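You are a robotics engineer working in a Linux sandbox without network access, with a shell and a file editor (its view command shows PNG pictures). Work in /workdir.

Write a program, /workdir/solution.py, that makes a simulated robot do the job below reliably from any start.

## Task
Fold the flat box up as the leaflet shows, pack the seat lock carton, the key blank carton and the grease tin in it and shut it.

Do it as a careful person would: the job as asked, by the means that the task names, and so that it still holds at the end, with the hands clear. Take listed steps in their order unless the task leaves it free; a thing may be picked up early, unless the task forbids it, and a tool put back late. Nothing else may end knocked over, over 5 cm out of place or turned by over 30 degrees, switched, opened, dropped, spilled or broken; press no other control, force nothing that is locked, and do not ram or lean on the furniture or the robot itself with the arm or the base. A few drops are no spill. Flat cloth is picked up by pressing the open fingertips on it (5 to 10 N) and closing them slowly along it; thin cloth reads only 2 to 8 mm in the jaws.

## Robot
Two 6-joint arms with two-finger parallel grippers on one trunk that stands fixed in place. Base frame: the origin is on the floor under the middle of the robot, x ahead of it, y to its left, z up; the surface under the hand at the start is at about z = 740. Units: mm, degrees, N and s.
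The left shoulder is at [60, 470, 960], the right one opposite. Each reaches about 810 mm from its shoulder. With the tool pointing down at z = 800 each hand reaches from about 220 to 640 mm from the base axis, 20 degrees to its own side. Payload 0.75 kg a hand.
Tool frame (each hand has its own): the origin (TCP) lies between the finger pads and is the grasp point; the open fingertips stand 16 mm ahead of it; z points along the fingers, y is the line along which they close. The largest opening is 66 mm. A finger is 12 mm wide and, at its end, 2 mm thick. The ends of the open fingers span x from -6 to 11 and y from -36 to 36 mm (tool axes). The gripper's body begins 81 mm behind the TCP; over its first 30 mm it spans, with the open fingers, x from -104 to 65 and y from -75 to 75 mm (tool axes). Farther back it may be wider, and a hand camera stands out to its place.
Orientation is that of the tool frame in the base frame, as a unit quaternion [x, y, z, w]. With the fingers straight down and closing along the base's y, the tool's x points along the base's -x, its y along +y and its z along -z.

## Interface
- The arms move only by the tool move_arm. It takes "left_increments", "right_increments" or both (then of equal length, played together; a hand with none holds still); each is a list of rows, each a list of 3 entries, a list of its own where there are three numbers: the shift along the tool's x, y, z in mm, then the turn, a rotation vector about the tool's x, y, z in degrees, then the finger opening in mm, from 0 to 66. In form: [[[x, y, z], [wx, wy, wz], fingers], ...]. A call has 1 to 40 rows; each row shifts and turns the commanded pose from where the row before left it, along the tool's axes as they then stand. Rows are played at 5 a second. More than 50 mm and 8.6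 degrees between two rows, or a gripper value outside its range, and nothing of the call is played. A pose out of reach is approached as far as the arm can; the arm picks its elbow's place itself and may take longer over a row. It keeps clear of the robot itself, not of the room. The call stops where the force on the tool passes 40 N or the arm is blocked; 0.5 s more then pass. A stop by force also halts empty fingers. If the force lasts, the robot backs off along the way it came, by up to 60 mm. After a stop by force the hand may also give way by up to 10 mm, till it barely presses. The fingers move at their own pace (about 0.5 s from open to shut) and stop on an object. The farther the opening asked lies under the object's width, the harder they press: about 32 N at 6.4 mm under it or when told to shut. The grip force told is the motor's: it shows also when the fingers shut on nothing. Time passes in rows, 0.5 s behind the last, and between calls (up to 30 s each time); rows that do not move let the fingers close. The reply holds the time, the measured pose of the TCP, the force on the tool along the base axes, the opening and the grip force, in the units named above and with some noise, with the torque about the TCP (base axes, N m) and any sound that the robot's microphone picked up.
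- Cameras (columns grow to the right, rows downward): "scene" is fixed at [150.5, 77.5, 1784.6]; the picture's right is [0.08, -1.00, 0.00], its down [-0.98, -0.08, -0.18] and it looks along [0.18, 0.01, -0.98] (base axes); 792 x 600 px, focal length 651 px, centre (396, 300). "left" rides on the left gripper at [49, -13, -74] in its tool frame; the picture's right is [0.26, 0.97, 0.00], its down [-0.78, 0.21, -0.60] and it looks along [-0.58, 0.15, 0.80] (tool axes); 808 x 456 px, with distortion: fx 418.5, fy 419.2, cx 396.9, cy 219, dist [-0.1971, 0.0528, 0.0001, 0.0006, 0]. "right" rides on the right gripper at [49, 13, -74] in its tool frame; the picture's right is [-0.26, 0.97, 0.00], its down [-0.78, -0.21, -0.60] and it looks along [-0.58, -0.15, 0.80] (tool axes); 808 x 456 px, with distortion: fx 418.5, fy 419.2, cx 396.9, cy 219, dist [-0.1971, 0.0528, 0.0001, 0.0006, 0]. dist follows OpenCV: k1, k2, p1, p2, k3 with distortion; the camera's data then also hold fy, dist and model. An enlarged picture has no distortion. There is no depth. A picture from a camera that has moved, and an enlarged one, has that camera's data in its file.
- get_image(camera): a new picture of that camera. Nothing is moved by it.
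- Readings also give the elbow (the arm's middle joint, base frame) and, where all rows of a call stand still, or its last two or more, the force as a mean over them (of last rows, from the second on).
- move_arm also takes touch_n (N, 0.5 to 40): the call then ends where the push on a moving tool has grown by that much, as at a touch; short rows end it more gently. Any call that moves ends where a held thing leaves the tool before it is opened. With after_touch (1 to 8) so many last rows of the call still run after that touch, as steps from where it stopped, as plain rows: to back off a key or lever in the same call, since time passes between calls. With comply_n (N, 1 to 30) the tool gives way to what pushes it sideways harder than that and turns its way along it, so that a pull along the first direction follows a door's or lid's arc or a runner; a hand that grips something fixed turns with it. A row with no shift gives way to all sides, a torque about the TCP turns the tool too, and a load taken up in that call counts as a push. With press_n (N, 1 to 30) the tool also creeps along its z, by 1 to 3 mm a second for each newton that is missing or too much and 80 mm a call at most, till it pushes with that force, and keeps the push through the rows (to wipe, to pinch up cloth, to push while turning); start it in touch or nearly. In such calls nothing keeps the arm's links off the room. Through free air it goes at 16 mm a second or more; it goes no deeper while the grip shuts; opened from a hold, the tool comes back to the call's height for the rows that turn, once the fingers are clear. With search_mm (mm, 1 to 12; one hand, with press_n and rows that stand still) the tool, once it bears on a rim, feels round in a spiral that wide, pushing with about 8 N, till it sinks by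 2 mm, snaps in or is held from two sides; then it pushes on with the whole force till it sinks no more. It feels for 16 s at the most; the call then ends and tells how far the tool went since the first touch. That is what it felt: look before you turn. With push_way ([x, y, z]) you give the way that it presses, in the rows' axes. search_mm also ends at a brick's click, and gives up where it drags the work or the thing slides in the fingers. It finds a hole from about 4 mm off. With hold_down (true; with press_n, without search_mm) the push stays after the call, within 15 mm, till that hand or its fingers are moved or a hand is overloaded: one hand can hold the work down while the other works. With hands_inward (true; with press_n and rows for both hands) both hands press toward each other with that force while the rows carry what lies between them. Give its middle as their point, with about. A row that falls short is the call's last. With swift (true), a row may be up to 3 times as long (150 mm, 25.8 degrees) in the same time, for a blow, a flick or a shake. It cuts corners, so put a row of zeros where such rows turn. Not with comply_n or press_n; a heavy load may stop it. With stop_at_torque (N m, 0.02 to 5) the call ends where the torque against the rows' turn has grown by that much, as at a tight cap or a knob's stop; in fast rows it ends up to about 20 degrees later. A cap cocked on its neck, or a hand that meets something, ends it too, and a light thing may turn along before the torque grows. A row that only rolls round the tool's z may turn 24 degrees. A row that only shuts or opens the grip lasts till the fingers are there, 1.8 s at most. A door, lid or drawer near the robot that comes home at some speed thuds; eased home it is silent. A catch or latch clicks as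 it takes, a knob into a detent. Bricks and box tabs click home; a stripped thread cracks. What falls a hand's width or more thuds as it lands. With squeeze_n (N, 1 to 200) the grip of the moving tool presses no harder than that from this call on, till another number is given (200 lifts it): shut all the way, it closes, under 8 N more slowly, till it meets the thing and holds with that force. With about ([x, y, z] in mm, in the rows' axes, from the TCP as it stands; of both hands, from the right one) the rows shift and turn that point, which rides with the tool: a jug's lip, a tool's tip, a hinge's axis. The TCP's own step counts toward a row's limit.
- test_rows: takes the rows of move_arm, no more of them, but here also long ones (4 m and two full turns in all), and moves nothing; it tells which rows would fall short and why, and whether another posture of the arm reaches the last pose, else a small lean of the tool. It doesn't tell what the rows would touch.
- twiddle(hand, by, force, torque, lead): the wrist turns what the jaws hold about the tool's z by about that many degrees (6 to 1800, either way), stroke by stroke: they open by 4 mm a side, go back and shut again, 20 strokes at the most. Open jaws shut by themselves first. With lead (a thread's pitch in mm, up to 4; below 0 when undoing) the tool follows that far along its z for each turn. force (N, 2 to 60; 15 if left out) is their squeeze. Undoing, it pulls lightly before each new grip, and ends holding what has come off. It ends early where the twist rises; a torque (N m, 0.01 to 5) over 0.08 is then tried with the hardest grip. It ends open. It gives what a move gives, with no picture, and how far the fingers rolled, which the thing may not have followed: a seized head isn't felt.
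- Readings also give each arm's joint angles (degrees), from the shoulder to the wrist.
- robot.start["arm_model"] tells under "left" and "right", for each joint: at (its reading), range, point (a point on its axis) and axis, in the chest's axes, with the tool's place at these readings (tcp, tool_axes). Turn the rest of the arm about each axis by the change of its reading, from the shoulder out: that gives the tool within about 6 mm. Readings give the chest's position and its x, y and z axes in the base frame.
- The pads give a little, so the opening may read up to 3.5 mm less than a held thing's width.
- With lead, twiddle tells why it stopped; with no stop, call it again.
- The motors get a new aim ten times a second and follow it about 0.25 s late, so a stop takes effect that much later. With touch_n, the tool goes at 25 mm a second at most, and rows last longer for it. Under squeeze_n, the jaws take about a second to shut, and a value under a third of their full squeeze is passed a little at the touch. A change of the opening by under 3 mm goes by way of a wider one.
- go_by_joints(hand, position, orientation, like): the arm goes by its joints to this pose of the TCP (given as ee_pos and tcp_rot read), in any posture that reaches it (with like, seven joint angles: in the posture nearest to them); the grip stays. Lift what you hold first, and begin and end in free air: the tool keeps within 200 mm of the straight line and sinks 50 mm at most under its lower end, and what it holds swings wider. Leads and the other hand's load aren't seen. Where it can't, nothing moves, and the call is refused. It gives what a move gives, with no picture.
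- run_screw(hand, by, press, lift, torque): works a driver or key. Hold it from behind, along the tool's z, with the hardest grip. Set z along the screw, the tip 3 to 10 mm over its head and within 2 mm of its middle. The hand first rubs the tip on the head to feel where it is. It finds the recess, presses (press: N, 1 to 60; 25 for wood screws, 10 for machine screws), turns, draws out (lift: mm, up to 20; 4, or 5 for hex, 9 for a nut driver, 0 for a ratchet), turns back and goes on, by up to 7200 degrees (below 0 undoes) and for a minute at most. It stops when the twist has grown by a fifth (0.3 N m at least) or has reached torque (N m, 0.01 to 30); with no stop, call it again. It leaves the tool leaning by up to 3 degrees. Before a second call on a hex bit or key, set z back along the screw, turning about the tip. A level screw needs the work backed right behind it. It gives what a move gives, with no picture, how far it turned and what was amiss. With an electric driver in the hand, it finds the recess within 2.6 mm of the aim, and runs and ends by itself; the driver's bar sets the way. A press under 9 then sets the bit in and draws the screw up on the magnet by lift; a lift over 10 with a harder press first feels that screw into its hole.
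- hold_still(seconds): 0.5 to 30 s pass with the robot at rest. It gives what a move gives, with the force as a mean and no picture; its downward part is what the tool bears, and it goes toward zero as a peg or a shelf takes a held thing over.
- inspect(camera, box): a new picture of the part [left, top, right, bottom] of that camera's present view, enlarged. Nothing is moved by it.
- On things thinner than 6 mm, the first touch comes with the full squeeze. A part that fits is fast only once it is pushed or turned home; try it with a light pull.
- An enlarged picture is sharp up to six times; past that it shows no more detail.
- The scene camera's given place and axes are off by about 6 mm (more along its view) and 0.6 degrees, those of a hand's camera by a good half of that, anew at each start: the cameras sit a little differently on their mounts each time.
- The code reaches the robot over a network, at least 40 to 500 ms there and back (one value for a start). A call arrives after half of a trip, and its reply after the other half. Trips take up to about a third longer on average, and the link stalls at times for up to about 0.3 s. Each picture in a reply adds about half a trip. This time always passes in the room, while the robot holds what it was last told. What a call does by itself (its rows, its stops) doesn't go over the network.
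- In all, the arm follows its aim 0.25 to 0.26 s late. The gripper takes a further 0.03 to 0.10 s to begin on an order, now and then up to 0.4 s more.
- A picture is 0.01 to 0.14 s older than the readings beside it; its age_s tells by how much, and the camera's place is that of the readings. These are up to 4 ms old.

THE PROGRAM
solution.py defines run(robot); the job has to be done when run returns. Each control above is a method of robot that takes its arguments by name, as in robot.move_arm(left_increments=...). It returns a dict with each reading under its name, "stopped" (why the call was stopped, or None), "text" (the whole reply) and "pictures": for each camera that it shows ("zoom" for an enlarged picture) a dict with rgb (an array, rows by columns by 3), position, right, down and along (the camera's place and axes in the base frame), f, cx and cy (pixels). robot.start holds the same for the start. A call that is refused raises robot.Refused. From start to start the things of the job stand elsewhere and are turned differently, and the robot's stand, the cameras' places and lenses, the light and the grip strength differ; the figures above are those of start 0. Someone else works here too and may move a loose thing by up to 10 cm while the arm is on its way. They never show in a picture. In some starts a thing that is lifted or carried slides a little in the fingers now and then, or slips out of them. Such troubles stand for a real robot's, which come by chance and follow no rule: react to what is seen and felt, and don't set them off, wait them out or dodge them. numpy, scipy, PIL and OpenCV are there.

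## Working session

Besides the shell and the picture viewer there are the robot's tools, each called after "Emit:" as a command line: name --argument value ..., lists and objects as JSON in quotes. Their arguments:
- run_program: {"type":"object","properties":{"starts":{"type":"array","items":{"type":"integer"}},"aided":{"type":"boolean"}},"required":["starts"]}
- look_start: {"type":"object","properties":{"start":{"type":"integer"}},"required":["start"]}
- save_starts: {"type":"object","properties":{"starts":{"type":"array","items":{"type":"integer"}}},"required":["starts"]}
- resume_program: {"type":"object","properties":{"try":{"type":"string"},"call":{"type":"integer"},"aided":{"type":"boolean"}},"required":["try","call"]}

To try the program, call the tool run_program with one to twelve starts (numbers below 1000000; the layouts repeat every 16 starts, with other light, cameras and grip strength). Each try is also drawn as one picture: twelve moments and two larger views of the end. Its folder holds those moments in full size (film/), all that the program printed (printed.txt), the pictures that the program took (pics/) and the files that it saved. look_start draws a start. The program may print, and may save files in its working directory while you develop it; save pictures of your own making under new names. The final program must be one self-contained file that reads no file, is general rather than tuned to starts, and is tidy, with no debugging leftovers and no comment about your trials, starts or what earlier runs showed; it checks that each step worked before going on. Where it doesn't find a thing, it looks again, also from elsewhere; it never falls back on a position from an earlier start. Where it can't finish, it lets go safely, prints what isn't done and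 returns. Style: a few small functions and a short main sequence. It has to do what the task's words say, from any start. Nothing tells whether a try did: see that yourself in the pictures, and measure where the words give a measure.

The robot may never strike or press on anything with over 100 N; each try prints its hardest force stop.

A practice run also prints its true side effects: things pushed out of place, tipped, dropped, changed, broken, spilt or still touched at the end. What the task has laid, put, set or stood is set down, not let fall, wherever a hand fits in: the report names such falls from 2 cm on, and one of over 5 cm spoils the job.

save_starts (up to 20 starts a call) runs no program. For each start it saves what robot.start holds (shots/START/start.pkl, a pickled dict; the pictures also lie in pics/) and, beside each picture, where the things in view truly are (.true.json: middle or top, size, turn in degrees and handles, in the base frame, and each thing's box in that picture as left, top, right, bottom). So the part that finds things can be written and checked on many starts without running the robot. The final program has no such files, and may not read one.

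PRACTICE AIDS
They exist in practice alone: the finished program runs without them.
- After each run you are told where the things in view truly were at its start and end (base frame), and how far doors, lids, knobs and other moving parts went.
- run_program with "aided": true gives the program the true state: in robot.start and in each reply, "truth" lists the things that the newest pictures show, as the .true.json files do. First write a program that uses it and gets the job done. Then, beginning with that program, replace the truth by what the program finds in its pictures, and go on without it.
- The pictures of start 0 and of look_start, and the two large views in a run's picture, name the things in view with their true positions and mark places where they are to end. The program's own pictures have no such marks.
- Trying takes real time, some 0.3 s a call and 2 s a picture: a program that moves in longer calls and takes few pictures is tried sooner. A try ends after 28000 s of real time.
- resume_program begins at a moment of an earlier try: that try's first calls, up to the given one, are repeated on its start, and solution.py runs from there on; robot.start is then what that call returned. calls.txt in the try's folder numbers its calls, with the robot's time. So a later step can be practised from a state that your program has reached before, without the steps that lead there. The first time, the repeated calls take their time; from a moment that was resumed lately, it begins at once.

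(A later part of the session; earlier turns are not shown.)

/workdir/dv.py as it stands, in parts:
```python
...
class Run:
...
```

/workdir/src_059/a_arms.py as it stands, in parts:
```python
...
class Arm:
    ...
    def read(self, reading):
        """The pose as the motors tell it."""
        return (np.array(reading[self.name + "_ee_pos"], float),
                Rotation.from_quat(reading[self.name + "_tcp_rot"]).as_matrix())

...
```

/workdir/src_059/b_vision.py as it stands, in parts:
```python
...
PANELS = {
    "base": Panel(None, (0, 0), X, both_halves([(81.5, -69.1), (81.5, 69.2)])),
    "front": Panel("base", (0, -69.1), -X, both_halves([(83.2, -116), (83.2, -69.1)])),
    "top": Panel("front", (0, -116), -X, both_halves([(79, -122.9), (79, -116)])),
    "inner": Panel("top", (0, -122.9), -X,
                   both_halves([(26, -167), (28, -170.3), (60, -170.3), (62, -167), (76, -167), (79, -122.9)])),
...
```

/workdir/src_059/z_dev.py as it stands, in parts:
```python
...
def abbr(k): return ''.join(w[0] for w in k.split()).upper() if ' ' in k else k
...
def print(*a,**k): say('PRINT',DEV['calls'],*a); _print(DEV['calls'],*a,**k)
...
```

```bash
cd /workdir; cat col.py; cat dv.py; cat dry.py | head -70; cat ed.py
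```

```text
# dev: clearance between convex parts
# convex parts of the hand in tool axes (dev only)
def _box(x,y,z): return np.array([(a,b,c) for a in x for b in y for c in z],float)
def parts(w):
    P={'rail':_box((-22,22),(-75,75),(-108,-78)),'d405':np.vstack([_box((-104,-55),(-23,23),(-132,-84))]),'mount':_box((-60,0),(-15,15),(-135,-90)),
       'cam':_box((40,62),(-24,24),(-88,-66)),'wrist':_box((-30,30),(-32,32),(-225,-108))}
    for s in (1,-1):
        P[f'f{s}']=np.array([(x,s*(w/2+y),z) for xs,ys,z in (((-2,8),(0,1.5),16),((-29,20),(6.5,32),-52),((-29,20),(6.5,32),-78)) for x in xs for y in ys])
    return P

_k=np.arange(700)+.5; _z=1-2*_k/700; _a=np.pi*(1+5**.5)*_k
DIRS=np.stack([np.sqrt(1-_z*_z)*np.cos(_a),np.sqrt(1-_z*_z)*np.sin(_a),_z],1)
def sep(A,B,extra=None):
    D=DIRS if extra is None else np.vstack([DIRS,extra,-extra]); s=(B@D.T).min(0)-(A@D.T).max(0); return s.max()
def world(p,R,w): return {k:v@R.T+p for k,v in parts(w).items()}
def handsep(a,b):
    A=world(*a[:3]);B=world(*b[:3]); ex=np.vstack([a[1].T,b[1].T]); return min((sep(x,y,ex),i,j) for i,x in A.items() for j,y in B.items())
def panel_frames(ang):
    T={'base':(np.eye(3),np.zeros(3))}
    for k,(par,pt,ax,_) in PANELS.items():
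        if par:
            R=rot(np.r_[ax,0]*ang.get(k,0)); p=np.r_[pt,1.4]; T[k]=T[par][0]@R,T[par][0]@(p-R@p)+T[par][1]
    return T
def panels(ang,C=np.zeros(3),B=np.eye(3)):
    return {k:(np.array([(x,y,z) for x,y in PANELS[k][3] for z in (0,2.8)])@R.T+t)@B.T+C for k,(R,t) in panel_frames(ang).items()}
def cardsep(a,ang,skip=(),C=np.zeros(3),B=np.eye(3)):
    A=world(*a[:3]); F=panel_frames(ang); return min((sep(x,y,np.vstack([a[1].T,(B@F[j][0]).T])),i,j) for i,x in A.items() for j,y in panels(ang,C,B).items() if j not in skip)
# offline helpers: load the program and a run's logged pictures
import glob,pickle,json,os,sys,time
for f in sorted(glob.glob('/workdir/src/[a-y]_*.py')): exec(compile(open(f).read(),f,'exec'))
RESUME=None;OPTIONS={};CHECK=False;OFFLINE=True
exec(open('/workdir/col.py').read().split('def panel_frames')[0])
_s=open('/workdir/src/z_dev.py').read(); exec(_s.split('class Proxy')[0]); exec('def state'+_s.split('def state')[1].split('_init=')[0])
class Run:
    def __init__(s,name):
        s.d=glob.glob(f'/workdir/runs/{name}*')[0]; D=pickle.load(open(s.d+'/dev.pkl','rb')); s.log=D['log']; s.snaps=D['snaps']; s.D=D
        fs=sorted((f for f in glob.glob(s.d+'/pics/*.png') if not os.path.basename(f).startswith('000')),key=lambda f:int(os.path.basename(f).split('_')[0]))
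        s.calls=sorted(k for k in s.log if isinstance(k,int)); s.file=dict(zip(s.calls[::-1],fs[::-1])); s.looks=sorted(k[1] for k in s.log if not isinstance(k,int) and k[0]=='look')
    def job(s,st):
        j=Job.__new__(Job); j.arms=[Arm.__new__(Arm) for _ in 'lr']; j.stand=Stand(); restore(j,st); return j
    def job_at(s,call):
        ks=[k for k in s.snaps if k[0]<=call]; return s.job(pickle.loads(s.snaps[max(ks) if ks else min(s.snaps)]))
    def picture(s,call):
        (cam,p),=s.log[call]['pictures'].items(); assert cam in s.file[call],(cam,s.file[call]); return cam,dict(p,rgb=cv2.imread(s.file[call])[...,::-1].copy())
    def shot(s,call,job):
        cam,p=s.picture(call); return Shot({a.name:a for a in job.arms}.get(cam,job.stand),p,s.log[call]['reading'])
def draw(view,box=None,items=(),color=(0,255,0)):
    im=view.rgb[...,::-1].copy()
    if box is not None:
        for c in box.slabs(): cv2.polylines(im,[np.int32(16*view.camera.project(c[1::2]))],True,color,1,cv2.LINE_AA,4)
    for it in items:
        if it: cv2.polylines(im,[cv2.convexHull(np.int32(16*view.camera.project(it.corners())))],True,(255,0,255),1,cv2.LINE_AA,4)
    return im
def sheet(ims,cols,scale=1,out='/workdir/pics/m.png'):
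    ims=[cv2.resize(i,None,fx=scale,fy=scale,interpolation=cv2.INTER_AREA) for i in ims]; h=max(i.shape[0] for i in ims); w=max(i.shape[1] for i in ims)
    S=np.zeros((h*((len(ims)+cols-1)//cols),w*cols,3),np.uint8)
    for k,i in enumerate(ims): S[k//cols*h:k//cols*h+i.shape[0],k%cols*w:k%cols*w+i.shape[1]]=i if i.ndim==3 else i[...,None]
    cv2.imwrite(out,S)
# dry run of the folds: joint margins and clearances over the tolerated box places
from dv import *
st=pickle.load(open('shots/0/start.pkl','rb'))
class Fake:
    start=st; Refused=KeyError
    def reply(s,**k):
        r=dict(st,stopped=None,text='')
        for a in s.job.arms:
            p,R=a.chain(a.joints)[:2]; r.update({a.name+'_ee_pos':p,a.name+'_tcp_rot':Rotation.from_matrix(R).as_quat(),a.name+'_grip_force':5,a.name+'_width':10})
        return r
    move_arm=go_by_joints=reply
S={}
def look(job,expected=None):
    job.send({arm:Way(np.array([300,300*arm.side,TABLE+190]),along(arm.side,8),66) for arm in job.arms if arm is not job.holder}); job.box=job.box.changed(expected or {})
Job.look=look; play=Rig.play; margin=Arm.margin
def low(k,v,tag):
    if v<S.get((ACT,k),(999,))[0]: S[ACT,k]=v,tag
def p2(job,paths,carrying=False):
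    for a,w in paths.items():
        J=np.array([a.solve(x) for x in w]); m=np.minimum(J-a.LOW,a.HIGH-J).min(0); low('joint',m.min(),f'{a.name[0]}J{m.argmin()+1}'); low('jump',60-abs(np.diff(np.r_[[a.joints],J],axis=0)).max(),a.name[0])
        for x in w:
            W=world(*x[:3]); k=min((k for k in W if k[0]!='f'),key=lambda k:W[k][:,2].min()); low('table',W[k][:,2].min()-TABLE,k)
            P=np.vstack(list(W.values())); low('body',np.maximum(P[:,0]-190,P[:,2]-850).min(),a.name[0])
    for i in range(max(map(len,paths.values()))):
        w=[paths[a][min(i,len(paths[a])-1)] if a in paths else a.way for a in job.arms]
        if np.linalg.norm(w[0].place-w[1].place)<260 and FULL: g=handsep(w[0][:3],w[1][:3]); low('hands',g[0],g[1]+'/'+g[2]+str((w[1].place-job.box.origin).round()))
    play(job,paths,carrying)
Rig.play=p2; Arm.margin=lambda s,w:1
for dx,dy,da in [(0,0,0)]+list(product((-1,1),repeat=3)):
    FULL=not dx; r=Fake(); job=r.job=Job(r); job.box=Box(1,{})
    for step in TRAY_FOLDS+[None]+LID_FOLDS+[SHUTTING]:
        if not step: lock(job); continue
        ACT=step.action.__name__+' '+step.panel; job.box=job.box.changed(dict(x=WORK_X+dx*SLACK[0],y=step.y+dy*SLACK[1],yaw=da*SLACK[2]))
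        if len(sys.argv)<2 or step.action.__name__ in sys.argv: job.look(); step.action(job,step.panel); job.release()
        job.look(step.expected) if len(sys.argv)<2 else setattr(job,'box',job.box.changed(step.expected))
for act in dict.fromkeys(a for a,_ in S): print(f'{act:26}',*(f'{k} {v[0]:.0f} {v[1]};' for (a,k),v in S.items() if a==act))
def sub(p,*pairs):
    p='/workdir/src/'+[f for f in sorted(__import__('os').listdir('/workdir/src')) if f[0]==p][0]; s=open(p).read()
    for a,b in pairs:
        assert s.count(a)==1,(p,s.count(a),a); s=s.replace(a,b)
    open(p,'w').write(s)
def func(p,name,text):
    """replace a top-level function or class"""
    import re
    p='/workdir/src/'+[f for f in sorted(__import__('os').listdir('/workdir/src')) if f[0]==p][0]; s=open(p).read()
    m=re.search(rf'^(def|class) {name}\b.*?(?=\n\n\n\S|\n*\Z)',s,re.S|re.M); assert m,name
    open(p,'w').write(s[:m.start()]+text.strip('\n')+s[m.end():])
```

```bash
cd /workdir; for s in 6 3 1 10 14; do echo "=== $s"; awk '/== .* raise_side far/{p=1} /== .* curl_front/{exit} p&&(/look/&&!/hold/){print}' runs/059_start$s/log.txt | cut -c1-130; done; awk '/== .* raise_side far/{p=1} /== .* curl_front/{exit} p{print}' runs/059_start3/log.txt | cut -c1-200 | grep -v NOTE
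```

```text
=== 6
  look 74  (356,26,-11.1) err(4.3,-0.5,-0.0) 
  look 87  (370,18,-7.6) err(4.4,-0.1,0.1) 
  look 94  (370,18,-7.7) err(4.4,-0.3,0.2) 
  look 104  (378,16,-4.8) err(4.3,-0.4,-0.0) 
  look 125  (373,21,-1.8) err(4.4,-0.2,0.1) 
  look 132  (373,21,-1.8) err(4.4,-0.2,0.1) 
  look 142  (389,9,-0.2) err(4.4,-0.4,-0.1) 
  look 163  (392,8,0.0) err(4.4,-0.4,0.1) 
  look 179  (392,7,0.0) err(4.3,-0.4,0.0) FBE71
  look 195  (392,7,0.0) err(4.1,-0.4,-0.0) FBE71 NBE71
  look 211  (392,6,0.0) err(4.0,0.2,0.0) FBE71 NBE71
  look 227  (392,6,0.0) err(4.5,-0.3,0.0) FBE71 NFE71 NBE71
=== 3
  look 88  (321,-175,22.2) err(2.0,-2.6,0.1) 
  look 101  (389,-13,7.9) err(1.9,-2.6,0.0) 
  look 108  (389,-13,7.9) err(1.9,-2.7,0.0) 
  look 118  (396,8,4.1) err(1.9,-2.4,0.2) 
  look 144  (387,13,9.0) err(1.9,-2.6,0.2) 
  look 151  (387,13,9.0) err(1.9,-2.6,0.2) 
  look 161  (392,14,-0.4) err(1.8,-2.6,0.0) 
  look 182  (393,14,-0.2) err(1.8,-2.7,-0.0) 
  look 198  (394,14,-0.3) err(1.8,-2.7,0.0) FBE70
  look 214  (394,14,-0.2) err(2.0,-2.3,-0.0) FBE70 NBE71/67
  look 230  (395,13,-0.3) err(1.9,-2.2,0.0) FBE70 NBE71/68
  look 246  (393,15,-0.2) err(1.7,-2.2,0.0) FBE70 NFE70 NBE71
=== 1
  look 74  (426,-125,17.6) err(4.5,0.7,-0.1) 
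  look 87  (402,1,7.4) err(4.8,0.5,-0.1) 
  look 94  (402,1,7.4) err(4.8,0.5,-0.1) 
  look 104  (392,9,2.2) err(4.9,1.0,-0.2) 
  look 125  (389,11,3.9) err(5.1,0.6,-0.2) 
  look 146  (389,11,4.1) err(5.2,0.4,-0.2) 
  look 162  (389,10,3.9) err(5.0,0.4,-0.1) FBE70
  look 178  (390,11,3.9) err(4.9,0.5,-0.1) FBE70 NBE72
  look 194  (390,10,4.0) err(5.0,0.7,-0.2) FBE70 NBE71
  look 210  (391,10,4.1) err(5.1,0.8,-0.1) FBE70 NFE72 NBE71/74
=== 10
  look 88  (403,30,6.9) err(7.2,1.1,0.3) 
  look 98  (391,-7,0.9) err(7.5,0.7,0.3) 
  look 119  (389,-11,-1.1) err(7.6,0.8,0.3) 
  look 140  (389,-10,-1.2) err(7.5,0.7,0.1) 
  look 156  (390,-11,-1.5) err(7.3,1.4,0.3) FBE71
  look 172  (390,-11,-1.6) err(7.4,0.9,0.4) FBE71 NBE73
  look 188  (391,-11,-1.4) err(7.2,1.5,0.2) FBE71 NBE73
  look 204  (391,-10,-1.5) err(7.4,0.9,0.2) FBE71 NFE72 NBE73
=== 14
  look 88  (391,48,-30.3) err(5.3,-0.4,-0.3) 
  look 101  (392,4,-17.3) err(5.2,-0.4,-0.4) 
  look 108  (392,4,-17.3) err(5.2,-0.5,-0.4) 
  look 121  (391,-6,-10.9) err(5.4,-0.8,-0.2) 
  look 128  (391,-6,-10.9) err(5.4,-0.9,-0.2) 
  look 141  (391,-9,-7.7) err(5.2,-0.6,-0.3) 
  look 148  (391,-9,-7.7) err(5.2,-0.7,-0.3) 
  look 158  (390,-8,-6.2) err(5.5,-0.7,-0.2) 
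  look 165  (390,-8,-6.2) err(5.4,-0.8,-0.2) 
  look 175  (390,-9,-5.0) err(5.3,-0.6,-0.3) 
  look 182  (390,-9,-5.0) err(5.2,-0.6,-0.3) 
  look 192  (390,-9,-4.3) err(5.2,-0.7,-0.2) 
  look 195  (390,-9,-4.3) err(5.2,-0.7,-0.2) 
  look 202  (390,-9,-4.3) err(5.2,-0.7,-0.2) 
  look 212  (390,-9,-3.8) err(5.1,-0.8,-0.2) 
  look 219  (390,-9,-3.8) err(5.1,-0.9,-0.2) 
  look 229  (390,-9,-3.1) err(5.3,-1.0,-0.1) 
  look 250  (387,-12,-5.0) err(5.4,-0.7,-0.1) 
  look 257  (387,-12,-5.0) err(5.5,-0.6,-0.1) 
  look 267  (388,-9,0.3) err(5.4,-1.0,-0.2) 
  look 288  (388,-9,0.0) err(5.5,-0.6,-0.2) 
  look 304  (389,-9,-0.0) err(4.8,-0.9,-0.2) FBE70
  look 320  (389,-10,-0.0) err(5.2,-0.5,-0.2) FBE70 NBE70/75
  look 336  (389,-10,-0.0) err(4.9,-0.8,-0.2) FBE70 NBE70/76
  look 352  (389,-10,-0.0) err(4.9,-1.0,-0.2) FBE70 NFE72 NBE70/77
== 82 raise_side far side
  bring 82
  room 82
  look 88  (321,-175,22.2) err(2.0,-2.6,0.1) 
  slide 88 [ 323.2 -177.2] 22
  look 101  (389,-13,7.9) err(1.9,-2.6,0.0) 
  room 101
  look 108  (389,-13,7.9) err(1.9,-2.7,0.0) 
  slide 108 [390.7 -15.9] 8
  look 118  (396,8,4.1) err(1.9,-2.4,0.2) 
  look 123 hold (396,9,4.2) err(1.9,-2.7,0.1) 
  slip 130
  look 144  (387,13,9.0) err(1.9,-2.6,0.2) 
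== 144 raise_side near side
  bring 144
  room 144
  look 151  (387,13,9.0) err(1.9,-2.6,0.2) 
  drag 151 [388.9   9.9] 9 left
  look 161  (392,14,-0.4) err(1.8,-2.6,0.0) 
  look 166 hold (392,14,-0.5) err(2.1,-2.5,0.1) FS64
  look 182  (393,14,-0.2) err(1.8,-2.7,-0.0) 
== 182 turn_ear far back ear
  bring 182
  look 187 hold (393,14,-0.3) err(1.9,-2.5,0.0) FS64 NS72
  look 198  (394,14,-0.3) err(1.8,-2.7,0.0) FBE70
== 198 turn_ear near back ear
  bring 198
  look 203 hold (394,14,-0.2) err(2.1,-2.4,-0.0) FS60 FBE70 NS72
  look 214  (394,14,-0.2) err(2.0,-2.3,-0.0) FBE70 NBE71/67
== 214 turn_ear far front ear
  bring 214
  look 219 hold (394,14,-0.2) err(1.8,-2.8,-0.0) FS60 FBE70 NS67 NBE71/67
  look 230  (395,13,-0.3) err(1.9,-2.2,0.0) FBE70 NBE71/68
== 230 turn_ear near front ear
  bring 230
  look 235 hold (395,13,-0.3) err(1.9,-2.4,0.0) FS60 FFE70 FBE70 NS67 NBE71
  look 246  (393,15,-0.2) err(1.7,-2.2,0.0) FBE70 NFE70 NBE71
```

```bash
cd /workdir; for s in 6 3 1 10 14; do echo "=== $s"; awk '/== .* raise_side far/{p=1} /== .* lock_front/{exit} p&&(/look.*hold/||/slip/){print}' runs/059_start$s/log.txt | sed 's/err([^)]*)//' | cut -c1-130; done; cat > t16.py <<'E'
exec(open('dv.py').read())
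for name in sys.argv[1:]:
    R=Run(name); print(name)
    for k in sorted(R.snaps):
        s=pickle.loads(R.snaps[k]); b=s['box'][1]
        if b.get('far side',0)>0 and not s['locked']: print(' ',k[0],' '.join(f'{abbr(n)}{b[n]:.0f}' for n in PANELS if b.get(n,0)>0))
E
python3 t16.py 059_start3 059_start6 059_start10
```

```text
=== 6
  look 109 hold (378,16,-4.7)  
  look 147 hold (389,9,-0.3)  FS68
  look 168 hold (392,8,0.1)  FS68 NS72
  look 184 hold (392,7,-0.0)  FS63 FBE71 NS72
  look 200 hold (392,6,-0.1)  FS63 FBE71 NS67 NBE71
  look 216 hold (392,6,0.0)  FS63 FFE70 FBE71 NS67 NBE71
  look 233 hold (393,5,0.1)  FS63 FFE70 FBE71 NS67 NFE71 NBE71
  look 267 hold (393,8,0.5)  top31/47 FS63 FFE70 FBE71 NS67 NFE71/74 NBE71
=== 3
  look 123 hold (396,9,4.2)  
  slip 130
  look 166 hold (392,14,-0.5)  FS64
  look 187 hold (393,14,-0.3)  FS64 NS72
  look 203 hold (394,14,-0.2)  FS60 FBE70 NS72
  look 219 hold (394,14,-0.2)  FS60 FBE70 NS67 NBE71/67
  look 235 hold (395,13,-0.3)  FS60 FFE70 FBE70 NS67 NBE71
  look 252 hold (393,15,-0.2)  FS60 FFE70 FBE70 NS66 NFE70 NBE71
  slip 262
  look 290 hold (392,18,1.0)  top30/50 FS60 FFE70 FBE70 NS66 NFE70 NBE71
=== 1
  look 109 hold (392,9,2.2)  
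  look 130 hold (389,11,3.9)  FS70
  look 151 hold (389,11,4.2)  FS69 NS71
  look 167 hold (389,10,4.0)  FS64 FBE70 NS71
  look 183 hold (390,10,4.0)  FS64 FBE70 NS66 NBE72
  look 199 hold (391,10,4.1)  FS64 FFE70 FBE70 NS66 NBE71
  look 216 hold (391,9,4.1)  FS64 FFE70 FBE70 NS66 NFE72 NBE71/74
  look 268 hold (385,9,0.2)  top20/41 inner24/0 FS64 FFE70 FBE70 NS72 NFE72 NBE71/76
  look 290 hold (386,8,0.3)  top37/59 FS64 FFE70 FBE70 NS72 NFE72 NBE71/77
=== 10
  look 103 hold (391,-8,0.9)  
  look 124 hold (389,-11,-1.1)  FS70
  look 145 hold (390,-11,-1.5)  FS70 NS72
  look 161 hold (390,-11,-1.5)  FS64 FBE71 NS72
  look 177 hold (391,-10,-1.5)  FS64 FBE71 NS66 NBE73
  look 193 hold (391,-10,-1.5)  FS64 FFE71 FBE71 NS66 NBE73
  look 210 hold (391,-10,-1.5)  FS64 FFE71 FBE71 NS66 NFE72 NBE73
  slip 220
  look 270 hold (384,-12,-1.0)  top20/41 inner24/0 FS64 FFE71 FBE71 NS72 NFE72/75 NBE73
  look 289 hold (384,-14,-1.0)  top20/41 inner24/0 FS64 FFE71 FBE71 NS72 NFE72/76 NBE73
  look 308 hold (384,-16,-1.0)  top20/41 inner24/0 FS64 FFE71 FBE71 NS72 NFE72/76 NBE72
  look 330 hold (385,-14,-1.0)  top38/59 FS64 FFE70 FBE71 NS72 NFE72/77 NBE72
=== 14
  look 234 hold (390,-9,-3.0)  
  look 272 hold (388,-9,0.2)  FS69
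  look 293 hold (389,-9,-0.0)  FS69 NS71
  look 309 hold (389,-10,-0.0)  FS64 FBE70 NS71
  look 325 hold (389,-10,0.0)  FS64 FBE70 NS65 NBE70/75
  look 341 hold (389,-10,0.0)  FS64 FFE70 FBE70 NS65 NBE70/76
  look 358 hold (389,-10,-0.0)  FS64 FFE70 FBE70 NS66 NFE72 NBE70/77
  look 385 hold (388,-16,-0.7)  top2/12 inner16/0 FS64 FFE70 FBE69 NS66 NFE71 NBE70/78
  look 412 hold (387,-19,-0.8)  top27/41 inner18/0 FS64 FFE70 FBE69 NS66 NFE71 NBE70/79
  look 434 hold (387,-19,-0.9)  top43/57 FS64 FFE70 FBE69/72 NS66 NFE71 NBE70/78
059_start3
  144 FS65
  182 FS65 NS72
  198 FS60 FBE71 NS72
  214 FS60 FBE71 NS67 NBE67
  230 FS60 FFE71 FBE71 NS67 NBE68
  246 FS61 FFE70 FBE71 NS67 NFE70 NBE69
  285 top50 FS60 FFE70 FBE71 NS67 NFE70 NBE70
  302 front44 top43 FS62 FFE70 FBE71 NS66 NFE71 NBE71
  322 front34 top51 FS66 FFE70 FBE55 NS72 NFE66 NBE71
  382 front45 top43 FS63 FFE70 FBE55 NS72 NFE66 NBE71
  419 front44 top44 FS63 FFE70 FBE55 NS72 NFE66 NBE71
059_start6
  125 FS69
  163 FS69 NS72
  179 FS63 FBE72 NS72
  195 FS63 FBE72 NS67 NBE70
  211 FS64 FFE71 FBE72 NS67 NBE70
  227 FS64 FFE71 FBE72 NS67 NFE73 NBE71
  262 top47 FS64 FFE71 FBE72 NS67 NFE74 NBE71
  279 front45 top41 FS64 FFE71 FBE72 NS67 NFE74 NBE71
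  299 front39 top40 FS69 FFE71 FBE56 NS72 NFE70 NBE71
  336 front38 top38 inner3 FS69 FFE71 FBE56 NS72 NFE69 NBE71
  373 front38 top33 inner8 FS69 FFE70 FBE56 NS72 NFE70 NBE71
059_start10
  119 FS71
  140 FS71 NS72
  156 FS65 FBE72 NS72
  172 FS65 FBE72 NS67 NBE71
  188 FS65 FFE71 FBE72 NS67 NBE71
  204 FS65 FFE71 FBE72 NS67 NFE73 NBE71
  247 top41 FS65 FFE71 FBE72 NS67 NFE75 NBE71
  283 top41 FS65 FFE71 FBE72 NS73 NFE76 NBE71
  302 top41 FS65 FFE71 FBE72 NS73 NFE76 NBE71
  325 top60 FS65 FFE71 FBE72 NS73 NFE76 NBE71
  342 front45 top51 FS67 FFE71 FBE72 NS70 NFE77 NBE71
```

```bash
cd /workdir; for s in 6 3 1 10 14; do echo "=== $s"; awk '/== .* curl_front/{p=1} /== .* raise_front/{exit} p{print}' runs/059_start$s/log.txt | grep -v -e bring -e room -e 'stops so' | sed -E 's/err\([^)]*\)//; s/ (FS|FFE|FBE|NS|NFE|NBE)[0-9/]+//g; s/; the commanded pose.*//' | cut -c1-170; done
```

```text
=== 6
== 227 curl_front top
      231  l e[ 1.8 -1.9  1.6] F[-4.  2. 22.] w0/23 | (393,5,0.1)
  look 233 hold (393,5,0.1) 
      237  r e[1.3 1.3 0.4] F[ -6. -20.   6.] w34/9 l e[ 1.8 -1.   1.7] F[-1.  9. 20.] w0/23 | (392,6,0.7)
      239  r e[ 0.6 11.8  9.5] F[ 2. -9.  1.] w33/4 l e[ 1.9 -0.5  1.7] F[ 1.  6. 20.] w0/23 | (392,6,0.7) top17 inner42
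      241  r e[ 1.1 -1.7 -0.2] F[-1. -1.  4.] w32/0 l e[ 2.  -0.6  1.7] F[ 5. -5. 20.] w0/24 | (392,6,0.7) top3 inner16
      245  r e[0.6 5.5 4.6] F[ -7. -10.   5.] w30/2 l e[ 1.9 -0.6  1.7] F[-1.  4. 21.] w0/24 | (392,6,0.7) top12 inner29
      247  r e[ 0.4 -1.5 -8.3] F[  2.  -7. -19.] w31/5 l e[ 1.9 -0.6  1.8] F[-3.  8. 24.] w0/24 | (392,6,0.7) top22 inner32
      249  r e[  4.4 -14.9 -10.9] F[ -9. -19.   4.] w22/10 l e[2.7 0.1 1.7] F[-6. 10. 24.] w0/24 | (393,7,0.6) top65 inner28
  NOTE 250 stopped in row 4 (right hand): the held thing left the tool
      252  l e[2.4 1.  1.6] F[  9. -10.  16.] w0/24 r e[-3.2  4.4 -5.9] F[ 6.  4. -8.] w20/0 | (393,8,0.6) top31 inner19
      253  r e[-3.2  4.4 -5.9] F[ 6.  4. -8.] w20/0 l e[2.4 1.  1.6] F[  9. -10.  16.] w0/24 | (393,8,0.6) top31 inner19
      255  l e[1.9 0.4 2.6] F[-7.  8.  5.] w0/23 | (393,8,0.6) top31 inner19
  look 262  (393,8,0.5)  top31/47 inner19/0
=== 3
== 246 curl_front top
      250  l e[ 0.9 -2.1  1. ] F[ 4. -4. 22.] w0/26 | (393,15,-0.2)
  look 252 hold (393,15,-0.2) 
      256  r e[-1.3  1.6  1. ] F[-10. -24.   7.] w35/9 l e[ 0.7 -1.4  1. ] F[ 0.  8. 20.] w0/26 | (393,16,-0.1)
      258  r e[-20.8  35.3   6.6] F[-1. -0. -6.] w32/0 l e[ 0.8 -1.1  1.1] F[ 3.  3. 18.] w0/26 | (393,16,0.1)
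      260  r e[ 0.1  0.4 -1.3] F[-0. -0.  4.] w32/0 l e[ 0.8 -1.   1.2] F[ 2. -4. 18.] w0/26 | (393,16,0.1)
  slip 262
      264  r e[0.8 3.9 1.1] F[ -4. -20.   5.] w35/8 l e[1.3 1.  1.1] F[ 3.  4. 17.] w0/26 | (392,18,1.0)
      266  r e[-0.1 17.5 12. ] F[ 2. -8.  2.] w33/3 l e[1.4 1.  1. ] F[-2. 11. 20.] w0/25 | (392,19,1.0) top14 inner49
      268  r e[ 3.1 -1.4  0.3] F[-0. -1.  5.] w32/0 l e[1.4 0.8 1. ] F[ 1.  0. 21.] w0/26 | (392,19,1.0) inner18
      272  r e[-1.5  6.3  4.6] F[-6. -7.  5.] w29/1 l e[1.4 0.8 1.2] F[-6.  9. 21.] w0/26 | (392,19,1.0) top7 inner31
      274  r e[-1.7  0.7 -4.8] F[  3.  -6. -18.] w30/5 l e[1.4 0.8 1.1] F[ 0.  4. 21.] w0/26 | (392,19,1.0) top22 inner42
      276  r e[ 2.4 -7.9 -5.2] F[ -9. -13.   5.] w22/7 l e[1.5 0.9 1. ] F[-5.  8. 22.] w0/26 | (392,19,1.0) top65 inner42
      278  r e[-0.8 -0.4 -0.5] F[ 6.  5. -8.] w20/0 l e[1.5 0.8 1. ] F[-1.  1. 21.] w0/26 | (392,19,1.0) top30 inner22
      280  l e[ 2.7 -0.8  3.2] F[-5.  6.  2.] w0/26 | (392,18,0.9) top30 inner22
  look 285  (392,18,0.9)  top30/50 inner22/0
=== 1
== 210 curl_front top
      214  l e[ 0.7 -3.   1.2] F[ 0.  3. 23.] w0/25 | (391,9,4.1)
  look 216 hold (391,9,4.1) 
      220  r e[-0.1  1.2  0.1] F[ -6. -23.   8.] w34/8 l e[ 0.6 -2.5  1.2] F[ 6.  1. 16.] w0/26 | (391,10,4.1)
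      222  r e[-0.5 13.2  9.5] F[ -0. -11.   4.] w33/4 l e[ 1.2 -1.5  1.3] F[ 6. -0. 17.] w0/26 | (391,11,4.7) top13 inner52
      224  r e[ 0.1 -0.3 -0.7] F[0. 1. 4.] w32/0 l e[ 1.  -1.7  1.5] F[ 2. -3. 16.] w0/25 | (391,11,4.7) inner19
      228  r e[0.9 5.7 4.5] F[-5. -8.  4.] w29/1 l e[ 1.  -1.4  1.4] F[ 1. -1. 17.] w0/25 | (391,11,4.8) top7 inner35
      230  r e[ 1.4 -1.1 -6.4] F[  3.  -6. -16.] w30/5 l e[ 1.  -1.3  1.7] F[ 6. -3. 18.] w0/26 | (391,11,4.8) top17 inner46
      232  r e[  5.  -15.8 -14. ] F[-10. -18.   2.] w21/7 l e[2.7 1.1 1.3] F[ 0.  3. 21.] w0/26 | (392,13,4.9) top45 inner43
  NOTE 233 stopped in row 4 (right hand): the held thing left the tool
      235  l e[2.4 3.8 1.4] F[  9. -10.  14.] w0/25 r e[-4.7  3.  -4.5] F[ 4.  2. -7.] w20/0 | (391,16,5.3) top21 inner25
      236  r e[-4.7  3.  -4.5] F[ 4.  2. -7.] w20/0 l e[2.4 3.8 1.4] F[  9. -10.  14.] w0/25 | (391,16,5.3) top21 inner25
      238  l e[-1.9  0.5  3.3] F[0. 0. 2.] w0/26 | (391,16,5.3) top21 inner25
  look 245  (391,16,5.3)  top21/42 inner25/0
  look 252  (391,16,5.3)  top21/42 inner25/0
  drag 252 [395.7  17.1] 5 left
  look 262  (385,10,0.0)  top20/42 inner24/0
      266  l e[2.6 0.1 1.3] F[-1.  4. 25.] w0/23 | (385,9,0.2) top20 inner24
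  look 268 hold (385,9,0.2)  top20/41 inner24/0
      272  r e[4.6 3.7 5.4] F[ -5. -10.   5.] w29/0 l e[2.5 0.1 1.4] F[ 0.  2. 20.] w0/22 | (385,9,0.2) top66 inner51
      274  r e[3.2 8.9 7.7] F[ 2. -4. -8.] w30/2 l e[2.5 0.2 1.4] F[ 1.  3. 20.] w0/23 | (385,9,0.2) top64 inner42
      276  r e[ 3.1 -2.6 -2.2] F[ -6. -10.   4.] w21/1 l e[2.5 0.2 1.4] F[ 5. -7. 17.] w0/22 | (385,10,0.2) top76 inner46
      278  r e[-0.4 -0.5 -0.3] F[ 7.  4. -7.] w20/0 l e[2.4 0.2 1.4] F[ 6. -6. 17.] w0/23 | (385,9,0.2) top37 inner26
      280  l e[ 2.2 -0.7  2. ] F[-4.  2. -0.] w0/23 | (385,9,0.2) top37 inner26
  look 285  (385,9,0.3)  top37/59 inner26/0
=== 10
== 204 curl_front top
      208  r e[0.9 0.3 0.5] F[-5. -5. 22.] w0/26 | (391,-10,-1.5)
  look 210 hold (391,-10,-1.5) 
      214  l e[ 0.3 -2.   1. ] F[-10.  24.  10.] w35/9 r e[ 1.1 -0.1  0.5] F[ -2. -12.  21.] w0/25 | (391,-10,-1.5)
      216  l e[-20.3 -34.9   3.5] F[ 0.  0. -7.] w32/0 r e[ 1.1 -0.2  0.6] F[ 1. -6. 18.] w0/25 | (391,-10,-1.5)
      218  l e[ 0.4  1.1 -0.3] F[ 2. -2.  4.] w32/0 r e[1.1 0.  0.5] F[ 8.  9. 17.] w0/26 | (391,-10,-1.5)
  slip 220
      222  l e[ 1.6 -2.4  1.1] F[-11.  28.  10.] w35/9 r e[ 1.2 -0.   0.4] F[ -7. -16.  22.] w0/26 | (391,-10,-1.7)
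      224  l e[ 1.3 -9.2  7.5] F[-2. 15.  3.] w34/5 r e[ 1.2 -0.3  0.4] F[ 1. -7. 19.] w0/25 | (391,-10,-1.7) top12 inner49
      226  l e[ 1.1  0.3 -0.5] F[ 3. -2.  5.] w32/0 r e[ 1.2 -0.1  0.5] F[ 8.  9. 17.] w0/26 | (391,-10,-1.7) inner18
      230  l e[-0.4 -5.6  4.4] F[-7. 10.  5.] w29/2 r e[ 1.1 -0.2  0.5] F[-6. -8. 20.] w0/26 | (391,-11,-1.7) top6 inner34
      232  l e[-0.2  1.4 -7.9] F[  2.   8. -19.] w30/5 r e[ 1.1 -0.3  0.6] F[-3. -7. 22.] w0/26 | (391,-11,-1.7) top16 inner42
      234  l e[  3.1  17.2 -16.4] F[-8. 16.  1.] w21/8 r e[ 4.2 -2.6  0.8] F[ 0. -4. 21.] w0/26 | (393,-13,-1.9) top44 inner40
  NOTE 235 stopped in row 4 (left hand): the held thing left the tool
      237  l e[-1.6 -4.1 -3.8] F[ 8. -5. -8.] w20/0 r e[ 3.3 -4.3  0.5] F[10. 10. 16.] w0/25 | (392,-15,-2.1) top20 inner24
      238  l e[-1.6 -4.1 -3.8] F[ 8. -5. -8.] w20/0 r e[ 3.3 -4.3  0.5] F[10. 10. 16.] w0/25 | (392,-15,-2.1) top20 inner24
      240  r e[ 3.  -4.3  0.5] F[ 3.  2. -0.] w0/25 | (392,-15,-1.9) top20 inner24
  look 247  (392,-15,-1.9)  top20/41 inner24/0
  look 254  (392,-15,-1.9)  top20/41 inner24/0
  drag 254 [399.  -14.4] -2 left
  look 264  (384,-13,-0.9)  top20/41 inner24/0
      268  r e[1.5 0.9 0.2] F[-4. -5. 24.] w0/25 | (384,-12,-1.0) top20 inner24
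  look 270 hold (384,-12,-1.0)  top20/41 inner24/0
  NOTE 273 stopped in row 5 (left hand): the force on the tool passed its limit at 40 N (the readings are from after the stop)
PRINT 273 Folding the top: stopped in row 5 (left hand): the force on the tool passed its limit at 40 N (the readings are from after the stop)
  look 283  (384,-14,-0.9)  top20/41 inner24/0
      287  r e[1.2 1.  0.2] F[ 3.  1. 21.] w0/26 | (384,-14,-1.0) top20 inner24
  look 289 hold (384,-14,-1.0)  top20/41 inner24/0
  NOTE 292 stopped in row 5 (left hand): the force on the tool passed its limit at 40 N (the readings are from after the stop)
PRINT 292 Folding the top: stopped in row 5 (left hand): the force on the tool passed its limit at 40 N (the readings are from after the stop)
  look 302  (384,-16,-0.8)  top20/41 inner24/0
      306  r e[-1.3  1.6  0.4] F[ 1. -1. 23.] w0/24 | (384,-16,-1.0) top20 inner24
  look 308 hold (384,-16,-1.0)  top20/41 inner24/0
      312  l e[ 3.4 -2.8  4.1] F[-7. 10.  4.] w30/0 r e[-1.4  1.6  0.6] F[ 2.  1. 19.] w0/25 | (384,-16,-1.0) top67 inner50
      314  l e[ 0.5 -9.7  8.2] F[-0.  3. -6.] w30/1 r e[-1.4  1.6  0.5] F[-1. -3. 19.] w0/25 | (384,-16,-1.0) top64 inner40
      316  l e[ 0.8  6.4 -5.1] F[-9. 15.  6.] w22/8 r e[-1.3  1.6  0.5] F[-2. -4. 20.] w0/25 | (384,-16,-1.0) top76 inner40
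      318  l e[ 0.1 -0.2 -1.1] F[ 8. -5. -8.] w20/0 r e[-1.3  1.6  0.4] F[-1. -1. 21.] w0/24 | (384,-16,-1.0) top38 inner25
      320  r e[-0.5  2.6  1.5] F[-4. -4.  2.] w0/25 | (384,-15,-1.0) top38 inner25
  look 325  (384,-15,-0.9)  top38/60 inner25/0
=== 14
== 352 curl_front top
      356  r e[ 1.2  0.6 -1.5] F[ 2.  2. 22.] w0/24 | (389,-10,-0.0)
  look 358 hold (389,-10,-0.0) 
      362  l e[ 0.9 -1.2  1.8] F[-11.  27.   8.] w35/9 r e[ 1.1  0.2 -1.5] F[ 2. -6. 18.] w0/25 | (389,-10,-0.1)
      364  l e[ 1.5 -9.   8.2] F[-1. 14.  3.] w34/5 r e[ 1.9 -0.4 -1.9] F[-3. -8. 19.] w0/24 | (388,-12,-0.9) top16 inner39
      366  l e[2.  0.3 0.7] F[ 2. -1.  4.] w32/0 r e[ 1.9 -0.2 -1.7] F[ 3.  4. 17.] w0/24 | (388,-12,-0.9) top2 inner16
  NOTE 369 stopped in row 4 (left hand): the force on the tool passed its limit at 40 N (the readings are from after the stop)
PRINT 369 Folding the top: stopped in row 4 (left hand): the force on the tool passed its limit at 40 N (the readings are from after the stop)
  look 379  (388,-16,-0.7)  top2/16 inner16/0
      383  r e[ 1.1  1.1 -1.6] F[ 3.  5. 19.] w0/24 | (388,-16,-0.7) top2 inner16
  look 385 hold (388,-16,-0.7)  top2/12 inner16/0
      389  l e[-0.5 -4.6  5.4] F[-8.  8.  3.] w31/2 r e[ 0.1 -0.3 -1.4] F[ 5.  4. 15.] w0/24 | (387,-17,-0.7) top9 inner26
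      391  l e[-0.7  2.2 -3.5] F[  2.   7. -15.] w32/5 r e[ 0.2 -0.5 -0.9] F[ 4.  2. 17.] w0/24 | (387,-17,-0.7) front2 top18 inner34
      393  l e[  1.8  15.  -12.7] F[-11.  15.   1.] w21/8 r e[ 0.8 -2.6 -1.6] F[ 4.  1. 19.] w0/24 | (387,-20,-0.8) top56 inner32
  NOTE 394 stopped in row 4 (left hand): the held thing left the tool
      396  l e[-2.7 -4.5 -4.9] F[ 8. -5. -7.] w20/0 r e[ 1.1 -2.3 -1.5] F[ -7. -11.  25.] w0/24 | (387,-20,-0.8) top27 inner18
      397  l e[-2.7 -4.5 -4.9] F[ 8. -5. -7.] w20/0 r e[ 1.1 -2.3 -1.5] F[ -7. -11.  25.] w0/24 | (387,-20,-0.8) top27 inner18
      399  r e[-0.2 -0.2 -0.5] F[-4. -5.  4.] w0/24 | (387,-19,-0.8) top27 inner18
  look 406  (387,-19,-0.8)  top27/41 inner18/0
      410  r e[ 0.1 -0.4 -1.6] F[-5. -5. 23.] w0/21 | (387,-19,-0.8) top27 inner18
  look 412 hold (387,-19,-0.8)  top27/41 inner18/0
      416  l e[ 4.  -2.   4.9] F[-6.  8.  5.] w29/0 r e[ 0.1 -0.4 -1.6] F[ 2. -0. 16.] w0/21 | (387,-20,-0.8) top78 inner35
      418  l e[ 0.  -9.3  9.1] F[ 4.  3. -8.] w30/1 r e[-0.  -0.4 -1.6] F[ 1. -2. 18.] w0/22 | (387,-20,-0.8) top75 inner27
      420  l e[ 0.8  3.9 -2.1] F[-8.  9.  4.] w21/1 r e[ 0.1 -0.5 -1.6] F[ 2. -0. 18.] w0/21 | (387,-20,-0.8) top87 inner32
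      422  l e[-0.3  2.1  0.2] F[ 8. -3. -7.] w20/0 r e[-0.  -0.5 -1.4] F[ 0.  2. 17.] w0/22 | (387,-20,-0.8) top43 inner18
      424  r e[-0.3  0.4 -0.4] F[-6. -5.  1.] w0/21 | (387,-19,-0.8) top43 inner18
  look 429  (387,-19,-0.8)  top43/58 inner18/0
```

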